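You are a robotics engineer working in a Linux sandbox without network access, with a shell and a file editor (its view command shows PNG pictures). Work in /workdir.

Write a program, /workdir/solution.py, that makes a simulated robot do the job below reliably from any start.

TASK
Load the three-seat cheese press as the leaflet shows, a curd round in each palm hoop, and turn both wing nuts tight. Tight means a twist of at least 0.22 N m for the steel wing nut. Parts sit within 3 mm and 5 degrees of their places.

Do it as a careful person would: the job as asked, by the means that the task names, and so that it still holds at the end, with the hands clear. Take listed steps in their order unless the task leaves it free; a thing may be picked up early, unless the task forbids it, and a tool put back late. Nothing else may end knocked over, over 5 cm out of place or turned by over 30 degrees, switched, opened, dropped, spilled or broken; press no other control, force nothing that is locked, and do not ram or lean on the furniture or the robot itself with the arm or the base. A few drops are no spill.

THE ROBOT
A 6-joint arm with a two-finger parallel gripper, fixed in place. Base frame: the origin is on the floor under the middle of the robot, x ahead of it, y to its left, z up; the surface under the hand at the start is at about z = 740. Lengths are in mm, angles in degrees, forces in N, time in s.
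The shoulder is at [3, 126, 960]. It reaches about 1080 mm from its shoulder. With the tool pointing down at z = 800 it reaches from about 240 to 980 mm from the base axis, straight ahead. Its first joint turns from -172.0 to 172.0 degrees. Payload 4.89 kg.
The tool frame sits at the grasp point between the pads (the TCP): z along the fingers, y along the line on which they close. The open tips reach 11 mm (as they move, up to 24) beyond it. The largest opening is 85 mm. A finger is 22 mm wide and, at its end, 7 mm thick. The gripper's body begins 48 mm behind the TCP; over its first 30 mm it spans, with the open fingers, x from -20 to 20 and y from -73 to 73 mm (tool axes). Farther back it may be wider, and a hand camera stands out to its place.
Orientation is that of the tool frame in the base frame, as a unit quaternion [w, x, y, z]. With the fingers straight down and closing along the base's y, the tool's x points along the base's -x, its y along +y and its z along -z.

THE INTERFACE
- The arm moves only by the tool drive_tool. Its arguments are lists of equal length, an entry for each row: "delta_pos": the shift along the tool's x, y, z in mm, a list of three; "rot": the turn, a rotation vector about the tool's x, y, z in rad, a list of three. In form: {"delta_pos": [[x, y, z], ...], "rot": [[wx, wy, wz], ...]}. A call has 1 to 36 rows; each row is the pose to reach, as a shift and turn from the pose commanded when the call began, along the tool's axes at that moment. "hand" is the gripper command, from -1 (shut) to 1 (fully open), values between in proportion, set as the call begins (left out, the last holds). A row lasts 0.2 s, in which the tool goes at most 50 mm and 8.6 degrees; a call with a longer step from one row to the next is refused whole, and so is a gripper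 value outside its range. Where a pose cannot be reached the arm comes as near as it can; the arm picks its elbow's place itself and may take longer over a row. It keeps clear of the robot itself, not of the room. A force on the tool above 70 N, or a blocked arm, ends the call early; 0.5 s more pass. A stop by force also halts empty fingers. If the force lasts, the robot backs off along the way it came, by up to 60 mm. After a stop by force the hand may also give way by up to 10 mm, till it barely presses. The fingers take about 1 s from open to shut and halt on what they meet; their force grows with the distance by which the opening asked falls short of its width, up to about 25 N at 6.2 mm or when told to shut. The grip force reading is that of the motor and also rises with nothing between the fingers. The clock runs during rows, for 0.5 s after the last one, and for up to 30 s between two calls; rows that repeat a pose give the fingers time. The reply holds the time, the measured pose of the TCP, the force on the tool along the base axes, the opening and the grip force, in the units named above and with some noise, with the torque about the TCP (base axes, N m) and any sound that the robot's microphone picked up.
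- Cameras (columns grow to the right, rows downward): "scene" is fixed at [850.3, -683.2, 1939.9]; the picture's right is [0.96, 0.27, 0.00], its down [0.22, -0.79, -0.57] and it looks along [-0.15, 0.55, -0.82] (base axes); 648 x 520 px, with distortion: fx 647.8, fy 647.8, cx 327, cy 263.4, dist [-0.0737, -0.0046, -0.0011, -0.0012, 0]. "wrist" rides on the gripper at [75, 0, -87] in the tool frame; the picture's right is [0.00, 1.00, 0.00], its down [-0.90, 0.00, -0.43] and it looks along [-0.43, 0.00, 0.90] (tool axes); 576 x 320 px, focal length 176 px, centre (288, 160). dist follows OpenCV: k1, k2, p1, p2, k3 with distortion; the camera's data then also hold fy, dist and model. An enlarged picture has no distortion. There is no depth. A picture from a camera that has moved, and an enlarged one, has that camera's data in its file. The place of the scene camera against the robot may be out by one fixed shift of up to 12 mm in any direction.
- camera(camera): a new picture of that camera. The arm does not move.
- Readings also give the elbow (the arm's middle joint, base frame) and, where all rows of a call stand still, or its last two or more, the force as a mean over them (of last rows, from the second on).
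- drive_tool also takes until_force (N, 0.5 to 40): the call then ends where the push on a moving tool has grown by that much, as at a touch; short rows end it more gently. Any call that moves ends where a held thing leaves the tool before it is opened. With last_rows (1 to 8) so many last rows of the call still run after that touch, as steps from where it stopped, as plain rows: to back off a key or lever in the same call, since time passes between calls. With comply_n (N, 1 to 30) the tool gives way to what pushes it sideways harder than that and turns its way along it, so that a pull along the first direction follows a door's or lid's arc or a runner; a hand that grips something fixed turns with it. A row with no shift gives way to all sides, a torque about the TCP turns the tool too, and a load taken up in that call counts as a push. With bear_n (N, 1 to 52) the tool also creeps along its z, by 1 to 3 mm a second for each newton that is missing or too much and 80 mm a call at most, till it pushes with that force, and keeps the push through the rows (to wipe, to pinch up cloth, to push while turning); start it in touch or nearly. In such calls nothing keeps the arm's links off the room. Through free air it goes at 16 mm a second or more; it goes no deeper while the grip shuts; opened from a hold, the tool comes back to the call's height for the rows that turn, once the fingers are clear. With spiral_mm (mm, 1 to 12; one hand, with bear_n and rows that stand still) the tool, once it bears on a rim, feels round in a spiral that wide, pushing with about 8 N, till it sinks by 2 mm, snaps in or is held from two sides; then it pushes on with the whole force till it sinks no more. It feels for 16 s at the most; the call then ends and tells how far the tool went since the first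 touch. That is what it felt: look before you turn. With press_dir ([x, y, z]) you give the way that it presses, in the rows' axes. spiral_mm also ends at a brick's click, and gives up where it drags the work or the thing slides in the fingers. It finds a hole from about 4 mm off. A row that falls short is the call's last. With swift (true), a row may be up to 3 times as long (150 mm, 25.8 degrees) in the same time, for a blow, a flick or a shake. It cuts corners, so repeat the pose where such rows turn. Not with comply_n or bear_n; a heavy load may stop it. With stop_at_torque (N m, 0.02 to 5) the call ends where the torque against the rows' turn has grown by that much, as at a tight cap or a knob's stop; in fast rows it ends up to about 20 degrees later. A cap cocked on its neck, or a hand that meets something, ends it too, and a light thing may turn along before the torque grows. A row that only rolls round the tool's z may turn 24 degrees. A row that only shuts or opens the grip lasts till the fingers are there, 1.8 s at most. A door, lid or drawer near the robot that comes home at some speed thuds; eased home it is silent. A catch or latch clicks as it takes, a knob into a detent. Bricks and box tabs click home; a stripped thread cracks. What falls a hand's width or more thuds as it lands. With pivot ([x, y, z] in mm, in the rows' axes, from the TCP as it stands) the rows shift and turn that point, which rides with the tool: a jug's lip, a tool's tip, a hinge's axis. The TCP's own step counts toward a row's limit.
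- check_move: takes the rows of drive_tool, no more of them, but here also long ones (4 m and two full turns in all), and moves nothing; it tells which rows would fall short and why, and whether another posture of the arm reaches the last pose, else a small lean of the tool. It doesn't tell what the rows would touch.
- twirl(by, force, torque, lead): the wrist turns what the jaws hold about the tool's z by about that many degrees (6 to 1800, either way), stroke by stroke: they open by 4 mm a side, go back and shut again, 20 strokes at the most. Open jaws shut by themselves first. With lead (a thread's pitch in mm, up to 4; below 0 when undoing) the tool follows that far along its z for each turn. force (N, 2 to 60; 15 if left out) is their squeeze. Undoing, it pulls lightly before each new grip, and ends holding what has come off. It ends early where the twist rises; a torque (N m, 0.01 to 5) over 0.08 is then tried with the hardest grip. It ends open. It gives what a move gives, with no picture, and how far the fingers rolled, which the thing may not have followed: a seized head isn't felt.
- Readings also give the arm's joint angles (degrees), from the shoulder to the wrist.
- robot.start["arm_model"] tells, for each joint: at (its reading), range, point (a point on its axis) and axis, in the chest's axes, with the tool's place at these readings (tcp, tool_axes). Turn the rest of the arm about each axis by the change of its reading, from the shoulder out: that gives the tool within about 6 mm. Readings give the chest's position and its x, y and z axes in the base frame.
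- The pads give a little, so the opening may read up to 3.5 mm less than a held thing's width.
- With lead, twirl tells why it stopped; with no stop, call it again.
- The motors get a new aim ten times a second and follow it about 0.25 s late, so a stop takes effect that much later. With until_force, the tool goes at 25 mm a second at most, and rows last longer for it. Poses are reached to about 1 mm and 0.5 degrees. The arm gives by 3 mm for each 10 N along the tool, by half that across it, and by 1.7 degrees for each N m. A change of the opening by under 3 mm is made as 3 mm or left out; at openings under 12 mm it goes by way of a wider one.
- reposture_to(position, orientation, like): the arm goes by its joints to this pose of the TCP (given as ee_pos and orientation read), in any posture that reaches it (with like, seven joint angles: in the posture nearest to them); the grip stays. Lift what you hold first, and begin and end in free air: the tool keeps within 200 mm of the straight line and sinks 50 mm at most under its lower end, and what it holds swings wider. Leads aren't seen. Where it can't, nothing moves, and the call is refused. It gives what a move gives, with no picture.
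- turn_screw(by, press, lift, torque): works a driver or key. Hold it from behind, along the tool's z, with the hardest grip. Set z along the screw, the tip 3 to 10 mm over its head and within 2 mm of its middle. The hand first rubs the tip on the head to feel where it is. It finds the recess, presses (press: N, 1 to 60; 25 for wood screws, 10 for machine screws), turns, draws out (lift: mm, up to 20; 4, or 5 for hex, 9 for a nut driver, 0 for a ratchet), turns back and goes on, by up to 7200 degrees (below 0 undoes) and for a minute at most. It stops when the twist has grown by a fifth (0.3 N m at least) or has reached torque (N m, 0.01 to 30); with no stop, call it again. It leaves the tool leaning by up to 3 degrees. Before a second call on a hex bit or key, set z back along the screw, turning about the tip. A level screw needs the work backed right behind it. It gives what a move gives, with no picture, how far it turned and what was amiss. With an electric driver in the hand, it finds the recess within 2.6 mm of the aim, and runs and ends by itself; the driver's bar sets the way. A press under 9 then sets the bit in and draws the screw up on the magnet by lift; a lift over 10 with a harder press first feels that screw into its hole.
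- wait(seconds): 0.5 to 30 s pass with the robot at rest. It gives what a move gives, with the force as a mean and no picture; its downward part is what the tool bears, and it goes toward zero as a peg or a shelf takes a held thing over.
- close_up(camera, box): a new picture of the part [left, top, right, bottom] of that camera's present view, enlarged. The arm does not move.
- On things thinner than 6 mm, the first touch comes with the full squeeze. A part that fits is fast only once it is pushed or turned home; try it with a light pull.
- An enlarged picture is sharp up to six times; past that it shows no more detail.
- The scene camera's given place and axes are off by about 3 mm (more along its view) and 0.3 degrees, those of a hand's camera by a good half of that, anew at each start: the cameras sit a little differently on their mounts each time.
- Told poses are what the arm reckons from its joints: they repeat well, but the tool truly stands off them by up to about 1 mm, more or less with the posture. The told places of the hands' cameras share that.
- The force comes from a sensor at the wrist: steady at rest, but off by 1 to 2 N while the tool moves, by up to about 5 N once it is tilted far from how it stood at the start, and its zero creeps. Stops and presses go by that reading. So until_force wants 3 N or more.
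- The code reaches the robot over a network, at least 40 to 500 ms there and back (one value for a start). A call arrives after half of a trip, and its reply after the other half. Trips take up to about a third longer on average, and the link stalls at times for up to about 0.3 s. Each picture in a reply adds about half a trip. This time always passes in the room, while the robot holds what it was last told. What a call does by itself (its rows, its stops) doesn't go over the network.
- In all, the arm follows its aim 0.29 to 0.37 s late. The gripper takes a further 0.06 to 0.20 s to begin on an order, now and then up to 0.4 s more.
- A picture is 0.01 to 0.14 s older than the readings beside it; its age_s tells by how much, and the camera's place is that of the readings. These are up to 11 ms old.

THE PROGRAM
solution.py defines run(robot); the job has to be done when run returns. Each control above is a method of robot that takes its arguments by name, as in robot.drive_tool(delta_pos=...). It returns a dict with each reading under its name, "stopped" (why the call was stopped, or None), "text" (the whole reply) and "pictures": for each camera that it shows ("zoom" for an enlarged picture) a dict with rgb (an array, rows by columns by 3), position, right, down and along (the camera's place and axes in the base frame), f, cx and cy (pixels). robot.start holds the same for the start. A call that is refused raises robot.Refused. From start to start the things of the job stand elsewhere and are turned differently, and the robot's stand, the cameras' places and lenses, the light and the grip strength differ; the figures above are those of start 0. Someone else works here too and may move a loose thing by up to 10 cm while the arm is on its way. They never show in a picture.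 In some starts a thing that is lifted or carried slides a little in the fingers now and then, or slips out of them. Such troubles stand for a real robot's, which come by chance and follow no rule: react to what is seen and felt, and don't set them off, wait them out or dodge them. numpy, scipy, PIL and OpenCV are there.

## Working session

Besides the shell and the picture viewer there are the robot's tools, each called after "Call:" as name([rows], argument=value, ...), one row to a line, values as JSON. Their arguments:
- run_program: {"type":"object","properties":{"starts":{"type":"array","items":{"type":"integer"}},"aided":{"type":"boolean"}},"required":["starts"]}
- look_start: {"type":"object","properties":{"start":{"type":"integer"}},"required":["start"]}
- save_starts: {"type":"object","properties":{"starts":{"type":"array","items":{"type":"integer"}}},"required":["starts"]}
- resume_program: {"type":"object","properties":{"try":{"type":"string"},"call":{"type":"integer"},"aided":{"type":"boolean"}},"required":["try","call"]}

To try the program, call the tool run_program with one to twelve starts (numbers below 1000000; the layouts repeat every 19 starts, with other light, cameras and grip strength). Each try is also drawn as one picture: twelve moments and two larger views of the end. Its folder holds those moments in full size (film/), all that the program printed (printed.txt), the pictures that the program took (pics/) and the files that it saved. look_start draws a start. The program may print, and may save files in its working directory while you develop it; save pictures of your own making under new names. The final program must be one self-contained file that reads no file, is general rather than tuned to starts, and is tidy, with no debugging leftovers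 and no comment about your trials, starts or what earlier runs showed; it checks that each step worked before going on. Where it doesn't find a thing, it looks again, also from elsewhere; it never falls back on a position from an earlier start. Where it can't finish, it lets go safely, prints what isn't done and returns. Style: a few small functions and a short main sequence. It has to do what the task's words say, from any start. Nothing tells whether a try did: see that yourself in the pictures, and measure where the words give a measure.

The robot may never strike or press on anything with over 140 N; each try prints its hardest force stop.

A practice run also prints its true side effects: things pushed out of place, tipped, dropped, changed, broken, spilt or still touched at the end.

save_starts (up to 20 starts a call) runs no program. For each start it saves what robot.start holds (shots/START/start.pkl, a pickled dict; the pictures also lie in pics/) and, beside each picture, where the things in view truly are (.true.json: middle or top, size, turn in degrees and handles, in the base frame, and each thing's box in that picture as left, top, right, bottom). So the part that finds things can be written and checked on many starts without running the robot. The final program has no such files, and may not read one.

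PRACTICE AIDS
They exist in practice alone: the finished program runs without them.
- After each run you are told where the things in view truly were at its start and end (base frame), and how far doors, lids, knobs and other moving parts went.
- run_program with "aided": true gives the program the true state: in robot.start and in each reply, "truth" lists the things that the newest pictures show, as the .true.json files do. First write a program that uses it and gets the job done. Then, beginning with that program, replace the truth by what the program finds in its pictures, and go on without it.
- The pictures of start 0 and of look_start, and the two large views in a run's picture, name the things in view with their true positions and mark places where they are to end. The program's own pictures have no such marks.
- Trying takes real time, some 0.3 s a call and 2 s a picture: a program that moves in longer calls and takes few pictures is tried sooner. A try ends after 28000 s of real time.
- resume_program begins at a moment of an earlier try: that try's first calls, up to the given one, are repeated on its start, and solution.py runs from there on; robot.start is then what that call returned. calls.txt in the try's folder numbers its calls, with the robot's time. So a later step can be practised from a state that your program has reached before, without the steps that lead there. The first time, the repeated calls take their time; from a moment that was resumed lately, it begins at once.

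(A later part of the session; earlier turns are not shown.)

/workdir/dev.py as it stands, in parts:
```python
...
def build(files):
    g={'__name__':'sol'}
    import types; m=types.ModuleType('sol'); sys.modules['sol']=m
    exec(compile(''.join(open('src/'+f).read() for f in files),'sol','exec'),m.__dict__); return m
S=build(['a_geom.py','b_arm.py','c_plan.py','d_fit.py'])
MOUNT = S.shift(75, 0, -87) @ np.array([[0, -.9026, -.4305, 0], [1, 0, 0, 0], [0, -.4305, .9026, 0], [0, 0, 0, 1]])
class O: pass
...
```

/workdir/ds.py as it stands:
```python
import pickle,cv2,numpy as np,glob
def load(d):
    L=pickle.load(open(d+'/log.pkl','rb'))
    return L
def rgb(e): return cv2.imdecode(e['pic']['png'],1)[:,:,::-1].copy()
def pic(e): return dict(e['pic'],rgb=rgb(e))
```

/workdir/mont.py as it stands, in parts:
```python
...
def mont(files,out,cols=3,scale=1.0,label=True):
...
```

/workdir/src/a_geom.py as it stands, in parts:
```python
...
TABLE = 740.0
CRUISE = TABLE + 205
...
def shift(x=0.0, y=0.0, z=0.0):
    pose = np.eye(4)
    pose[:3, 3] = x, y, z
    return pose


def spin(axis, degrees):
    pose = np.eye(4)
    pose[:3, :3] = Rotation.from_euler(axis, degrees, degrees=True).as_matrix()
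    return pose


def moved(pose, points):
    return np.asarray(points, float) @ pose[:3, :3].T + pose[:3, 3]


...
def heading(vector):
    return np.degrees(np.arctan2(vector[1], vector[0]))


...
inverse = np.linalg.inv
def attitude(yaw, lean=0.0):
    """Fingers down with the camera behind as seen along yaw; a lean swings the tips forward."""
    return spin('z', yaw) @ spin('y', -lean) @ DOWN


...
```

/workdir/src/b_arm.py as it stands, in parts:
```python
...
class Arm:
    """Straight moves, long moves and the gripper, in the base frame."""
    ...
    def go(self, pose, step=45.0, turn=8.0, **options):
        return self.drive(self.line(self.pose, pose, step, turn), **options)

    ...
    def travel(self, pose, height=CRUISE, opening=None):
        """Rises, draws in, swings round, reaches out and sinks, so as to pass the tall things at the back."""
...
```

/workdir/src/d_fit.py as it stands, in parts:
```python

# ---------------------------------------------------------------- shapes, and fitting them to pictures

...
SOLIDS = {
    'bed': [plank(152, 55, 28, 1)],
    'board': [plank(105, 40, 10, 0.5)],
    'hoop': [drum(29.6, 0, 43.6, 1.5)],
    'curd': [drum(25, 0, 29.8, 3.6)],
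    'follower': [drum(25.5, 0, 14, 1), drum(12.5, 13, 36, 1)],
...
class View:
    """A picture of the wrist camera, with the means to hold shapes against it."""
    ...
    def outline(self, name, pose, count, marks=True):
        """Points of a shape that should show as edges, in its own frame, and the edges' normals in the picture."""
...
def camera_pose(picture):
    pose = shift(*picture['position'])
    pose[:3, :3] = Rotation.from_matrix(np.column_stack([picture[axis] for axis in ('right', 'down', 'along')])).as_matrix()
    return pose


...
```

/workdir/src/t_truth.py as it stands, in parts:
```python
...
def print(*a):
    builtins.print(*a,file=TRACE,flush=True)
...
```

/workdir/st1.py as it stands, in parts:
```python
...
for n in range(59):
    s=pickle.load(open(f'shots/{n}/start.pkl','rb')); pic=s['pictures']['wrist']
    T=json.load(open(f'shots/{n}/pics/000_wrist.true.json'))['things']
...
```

View /workdir/tmp/m.png

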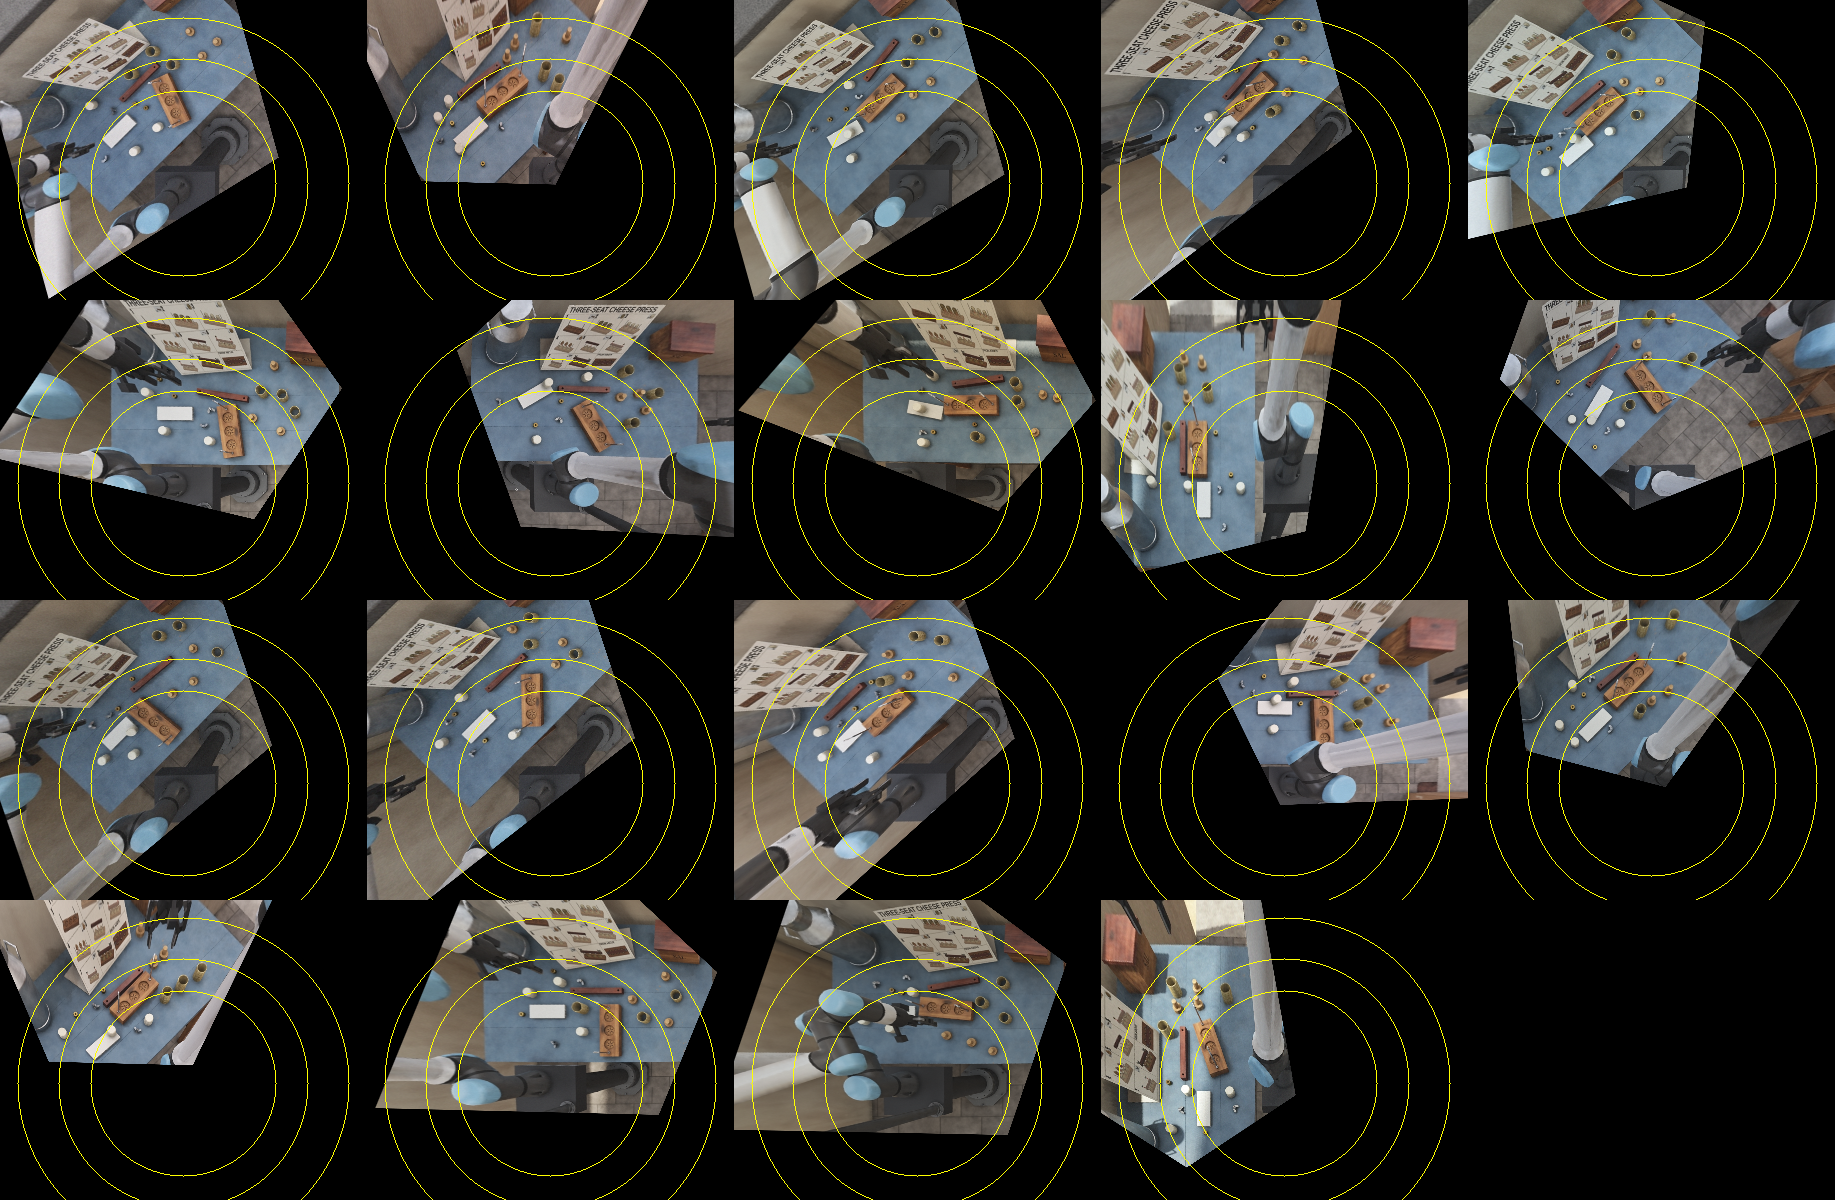

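```bash
cd /workdir; python3 - <<'E'
import pickle,numpy as np
s=pickle.load(open('shots/3/start.pkl','rb'))
print(s['arm_model']); print({k:v for k,v in s['pictures']['wrist'].items() if k!='rgb'})
fs=set()
for n in range(59):
    s=pickle.load(open(f'shots/{n}/start.pkl','rb')); p=s['pictures']['wrist']; fs.add((p['f'],p['rgb'].shape))
print(fs)
E
cat > src/e_sight0.py <<'E'

def table_outline(robot, arm):
    """The convex outline of the blue table top in the scene picture, leaving out the robot's blue joint caps."""
    picture = robot.start['pictures']['scene']
    camera, centre = camera_pose(picture), (picture['cx'], picture['cy'])
    light = np.log(cv2.blur(picture['rgb'].astype(np.float32), (5, 5)) + 10)
    blue = light[..., 2] - light[..., 0]
    mask = (blue > 0.5 * np.percentile(blue, 90)).astype(np.uint8)
    for joint in moved(inverse(camera), np.add(robot.start['chest position'], robot.start['arm_model']['point'])):
        scale = picture['f'] / max(joint[2], 200)
        cv2.circle(mask, np.int32(centre + scale * joint[:2]), int(150 * scale), 0, -1)
    labels, _ = ndimage.label(cv2.morphologyEx(mask, cv2.MORPH_OPEN, np.ones((7, 7))))
    pixels = np.argwhere(labels == np.bincount(labels[labels > 0]).argmax())[:, ::-1]
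    rays = np.column_stack([(pixels - centre) / picture['f'], np.ones(len(pixels))]) @ camera[:3, :3].T
    ground = camera[:2, 3] + rays[:, :2] * (TABLE - camera[2, 3]) / rays[:, 2:]
    return cv2.convexHull(ground.astype(np.float32))


def stations(outline, hub):
    """Hand poses high over the table from which all of it within reach is seen."""
    poses = []
    for swing in range(-150, 151, 2):
        for out in (560, 500, 620, 440, 680):
            pose = shift(*hub[:2], TABLE + 410) @ spin('z', swing) @ shift(out, 75) @ attitude(-90, -8)
            if cv2.pointPolygonTest(outline, pose[:2, 3].tolist(), True) > 110:
                poses.append(pose)
                break
    return [poses[int(k)] for k in np.linspace(0, len(poses) - 1, len(poses) // 9 + 2)]
E
cat > t4.py <<'E'
from dev import *
import json
S=build(['a_geom.py','b_arm.py','c_plan.py','d_fit.py','e_sight0.py'])
ims=[]
for n in range(59):
    s=pickle.load(open(f'shots/{n}/start.pkl','rb')); p=s['pictures']['scene']
    rb=O(); rb.start=s; arm=S.Arm(rb); H=S.table_outline(rb,arm); st=S.stations(H,arm.hub)
    cam=S.camera_pose(p); hub=np.array([60,0])
    g=np.stack(np.meshgrid(np.arange(1100,-1100,-6),np.arange(1100,-700,-6))[::-1],-1).astype(float)
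    P=np.dstack([g+hub,np.full(g.shape[:2],740)])
    l=(P-cam[:3,3])@cam[:3,:3]; uv=(l[...,:2]/np.maximum(l[...,2:],10)*p['f']+(p['cx'],p['cy'])).astype(np.float32)
    im=cv2.remap(p['rgb'][:,:,::-1].copy(),uv,None,1)
    px=lambda q:np.int32((1100-(np.array(q)-hub))/6)[...,::-1].copy()
    cv2.polylines(im,[px(H[:,0])],True,(0,255,255),1)
    for q in st: cv2.circle(im,px(q[:2,3]),4,(0,0,255),-1)
    cv2.putText(im,str(n),(5,20),0,.7,(0,255,255),2)
    ims.append(im[:260])
mont(ims,'tmp/m.png',9,0.6)
E
python3 t4.py
```

```text
{'at': [6.69, 4.35, 0.0, 98.38, 102.64, 90.0, 6.72], 'range': [[-170.0, 170.0], [-95.0, 112.0], [0.0, 0.0], [2.0, 164.0], [-66.0, 273.0], [-170.0, 170.0], [-175.0, 175.0]], 'point': [[60.0, 0.0, 0.0], [43.9, 137.1, 0.0], [43.9, 137.1, 0.0], [91.2, 10.7, 423.8], [470.9, 55.2, 337.4], [456.2, 181.4, 337.4], [555.3, 193.0, 237.2]], 'axis': [[0.0, 0.0, 1.0], [-0.1165, 0.9932, 0.0], [0.0, 0.0, 0.0], [-0.1165, 0.9932, 0.0], [0.1165, -0.9932, 0.0], [-0.9932, -0.1165, 0.0016], [-0.0016, -0.0002, -1.0]], 'slides': [False, False, False, False, False, False, False], 'tcp': [555.1, 193.0, 95.2], 'tool_axes': [[-1.0, 0.0005, 0.0016], [0.0005, 1.0, -0.0002], [-0.0016, -0.0002, -1.0]]}
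{'position': array([ 480.6,  192.8, 1143.4]), 'right': array([-8.e-04,  1.e+00,  1.e-04]), 'down': array([9.035e-01, 6.000e-04, 4.287e-01]), 'along': array([ 4.287e-01,  4.000e-04, -9.035e-01]), 'f': 176.2, 'cx': 288.0, 'cy': 160.0, 'age_s': 0.049}
{(176.2, (320, 576, 3))}
```

View /workdir/tmp/m.png

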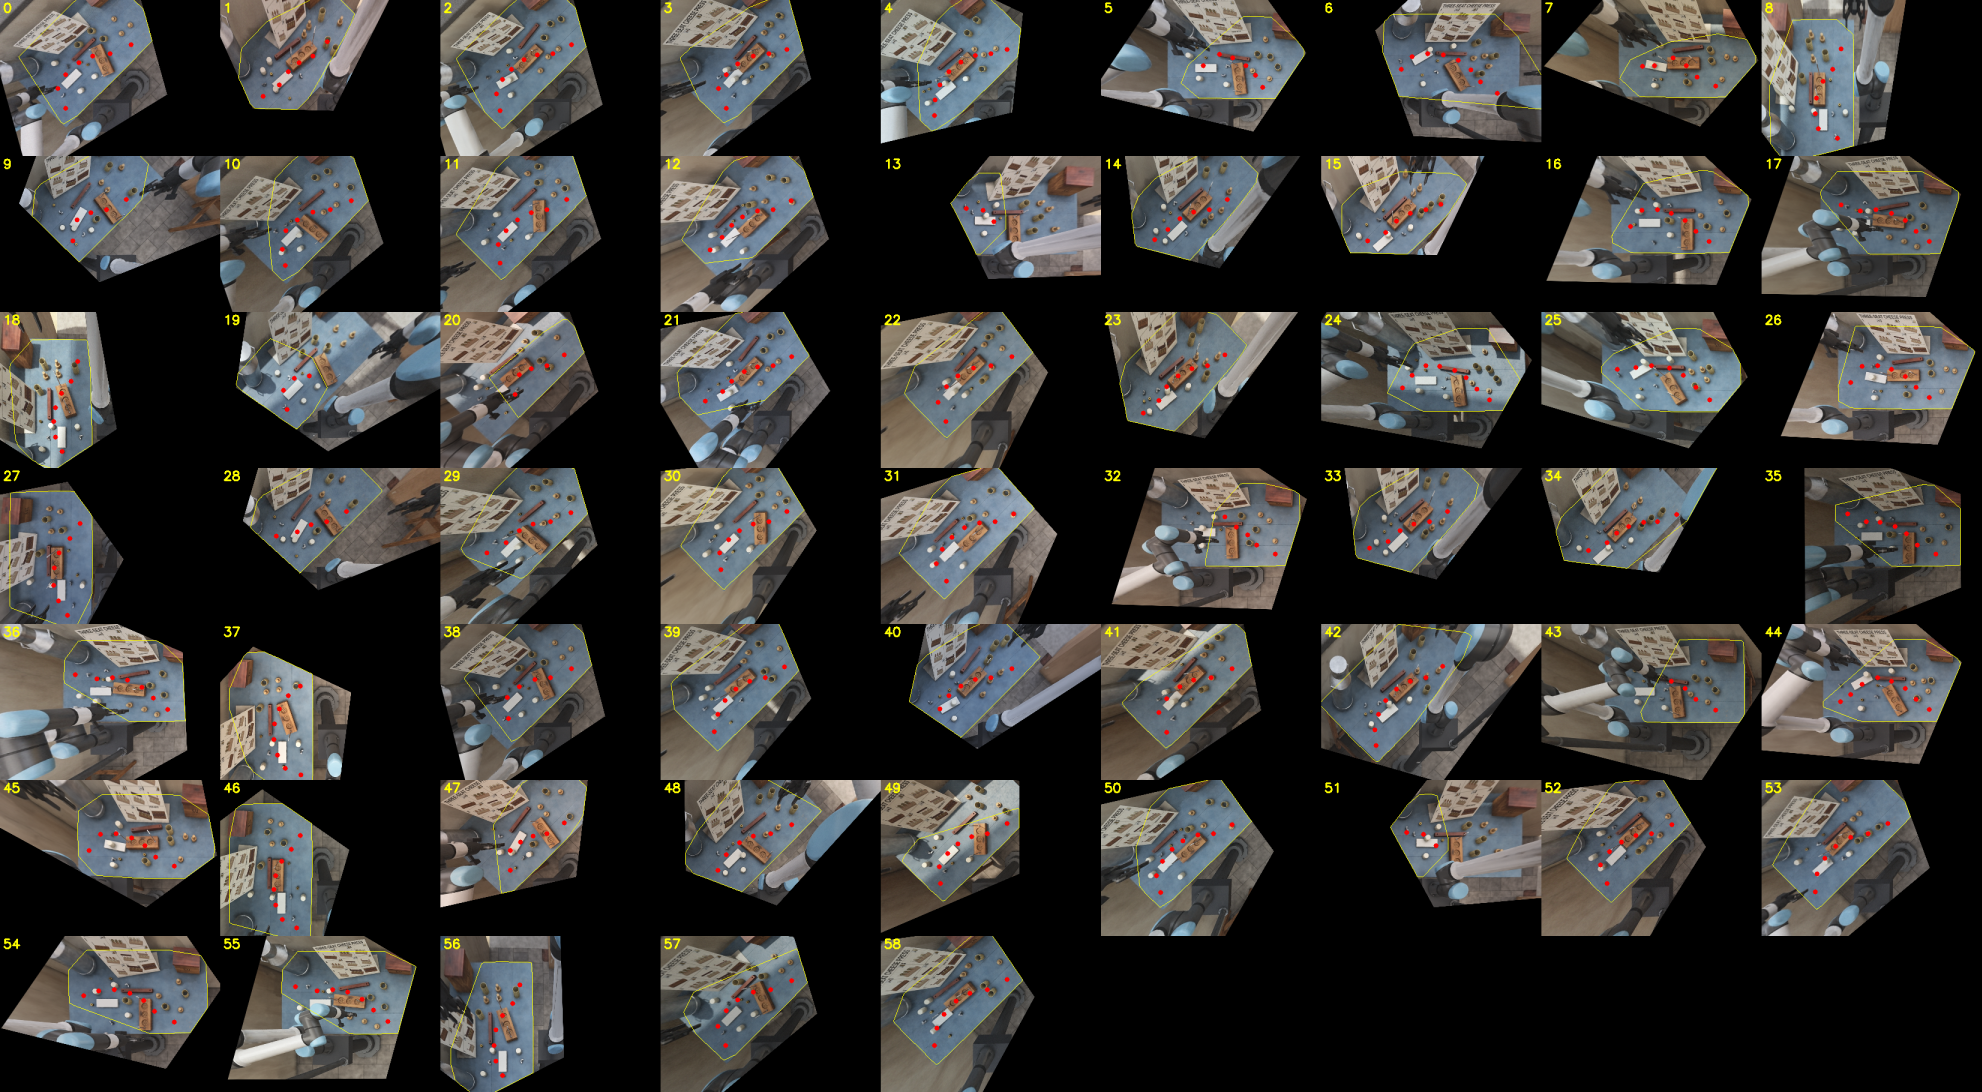

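```bash
cd /workdir; cat > src/e_sight0.py <<'E'

# ---------------------------------------------------------------- looking

def table_points(picture, joints=()):
    """The outline of the blue table top that a picture shows, leaving out the robot's blue joint caps."""
    camera, centre = camera_pose(picture), (picture['cx'], picture['cy'])
    light = np.log(cv2.blur(picture['rgb'].astype(np.float32), (5, 5)) + 10)
    blue = light[..., 2] - light[..., 0]
    mask = (blue > max(0.4 * np.percentile(blue, 90), 0.1)).astype(np.uint8)
    for joint in joints:
        joint = moved(inverse(camera), joint)
        scale = picture['f'] / max(joint[2], 200)
        cv2.circle(mask, np.int32(centre + scale * joint[:2]), int(150 * scale), 0, -1)
    labels, _ = ndimage.label(cv2.morphologyEx(mask, cv2.MORPH_OPEN, np.ones((7, 7))))
    pixels = np.argwhere(labels == np.bincount(labels[labels > 0], minlength=2)[1:].argmax() + 1)[:, ::-1]
    rays = np.column_stack([(pixels - centre) / picture['f'], np.ones(len(pixels))]) @ camera[:3, :3].T
    return np.float32(camera[:2, 3] + rays[:, :2] * (TABLE - camera[2, 3]) / np.minimum(rays[:, 2:], -0.2))


class Eye:
    """The wrist camera, and the places from which it overlooks the table."""

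    def __init__(self, arm):
        start = arm.robot.start
        self.arm, self.lens, self.error = arm, start['pictures']['wrist'], np.eye(4)
        self.mount = inverse(arm.pose) @ camera_pose(self.lens)
        joints = np.add(start['chest position'], start['arm_model']['point'])
        self.table = cv2.convexHull(np.vstack([table_points(start['pictures']['scene'], joints), table_points(self.lens)]))

    def inside(self, pose):
        """How far a pose is inside the table's outline."""
        return cv2.pointPolygonTest(self.table, pose[:2, 3].tolist(), True)

    def picture(self, box):
        reply = self.arm.robot.close_up(camera='wrist', box=[int(round(edge)) for edge in box])
        keep(self, reply)
        return reply['pictures']['zoom']

    def zoom(self, points, margin):
        """A view of the points with a margin round them."""
        local = moved(inverse(self.arm.pose @ self.mount @ self.error), points)
        scale = self.lens['f'] / np.maximum(local[:, 2:], 20)
        pixels, size = local[:, :2] * scale + (self.lens['cx'], self.lens['cy']), np.array(self.lens['rgb'].shape[1::-1])
        low = np.clip((pixels - margin * scale).min(0), 0, size * 5 / 6)
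        high = np.clip((pixels + margin * scale).max(0), low + size / 12, size)
        return View(self.picture([*low, *high]), self)

    def stations(self):
        """High poses well inside the table's outline, and so clear of the walls, by their bearing."""
        for swing in range(-140, 141, 2):
            spots = [shift(*self.arm.hub[:2], TABLE + 410) @ spin('z', swing) @ shift(out) for out in (570, 510, 630, 450, 690)]
            for spot in [spot for spot in spots if self.inside(spot) > 115][:1]:
                yield swing, spot @ attitude(-90, -8) @ shift(-40)

    def overlook(self, pose):
        self.arm.travel(pose, opening=85)
        picture = self.picture([121, 0, 455, 185])
        self.table = cv2.convexHull(np.vstack([self.table[:, 0], table_points(picture)]))
        return View(picture, self)

    def sweep(self):
        """Views of the whole table; each may show more of it, and so open up further stations."""
        views, now = {}, heading(self.arm.pose[:2, 3] - self.arm.hub[:2])
        while True:
            gaps = [(min((abs(swing - done) for done in views), default=20), swing, pose) for swing, pose in self.stations()]
            options = [(abs(gap - 20) / 4 + abs(swing - now) / 10, swing, pose) for gap, swing, pose in gaps if gap > 9]
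            if not options:
                return list(views.values())
            _, now, pose = min(options)
            views[now] = self.overlook(pose)
E
cat > src/t_log.py <<'E'

import pickle, builtins
TRACE=open('trace.txt','w')
def say(*a):
    builtins.print(*a,file=TRACE,flush=True)
LOG = []
TAG=['survey']
def trace(tag, arm, goal, options):
    r=arm.reply
    extra={k:v for k,v in r.items() if k not in ('stopped','text','time_s','ee_pos','orientation','wrist_force','wrist_torque','grip_width','grip_force','joint angles','elbow','chest position','chest axes','truth','pictures','mean force','arm_model') and not k.startswith(('joints allow','stopped in'))}
    e=(arm.pose-goal)[:3,3]
    say(f"    t={r['time_s']} p={r['ee_pos']} e={np.round(e,1).tolist()} F={r['wrist_force']} T={r['wrist_torque']} w={r['grip_width']} gf={r['grip_force']} q6={r['joint angles'][6]} {options or ''} {(r['stopped'] or '')[:70]} {str(extra or '')[:150]}")
def keep(eye, reply):
    pic=reply['pictures']['zoom']
    p={k:v for k,v in pic.items() if k!='rgb'}; p['png']=cv2.imencode('.png',pic['rgb'][:,:,::-1])[1]
    LOG.append(dict(tag=TAG[0],pic=p,pose=eye.arm.pose.copy(),opening=eye.arm.opening,truth=reply.get('truth'),time=eye.arm.reply['time_s'],table=eye.table,error=eye.error))
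    say('    pic',len(LOG)-1,TAG[0])
def dump():
    pickle.dump(LOG,open('log.pkl','wb'))
E
cat > src/x2.py <<'E'
def run(robot):
    arm=Arm(robot); eye=Eye(arm)
    try:
        eye.sweep()
        t=[t for e in LOG for t in e['truth'] if 'bed' in t['name']][0]
        bed=shift(*t['centre'][:2],TABLE)@spin('z',t['yaw'])
        TAG[0]='calib'
        a=heading(bed[:2,3]-arm.hub[:2])
        for turn in (-135,-45,45,135):
            pose=shift(*bed[:2,3],CRUISE)@attitude(a-14+turn)@shift(-20)
            arm.travel(pose) if turn==-135 else arm.go(pose)
            eye.zoom(moved(bed,SOLIDS['bed'][0]),15)
    finally: dump()
E
cd src; cat a_geom.py b_arm.py c_plan.py d_fit.py e_sight0.py t_log.py x2.py > ../solution.py
```

```text
(no output)
```

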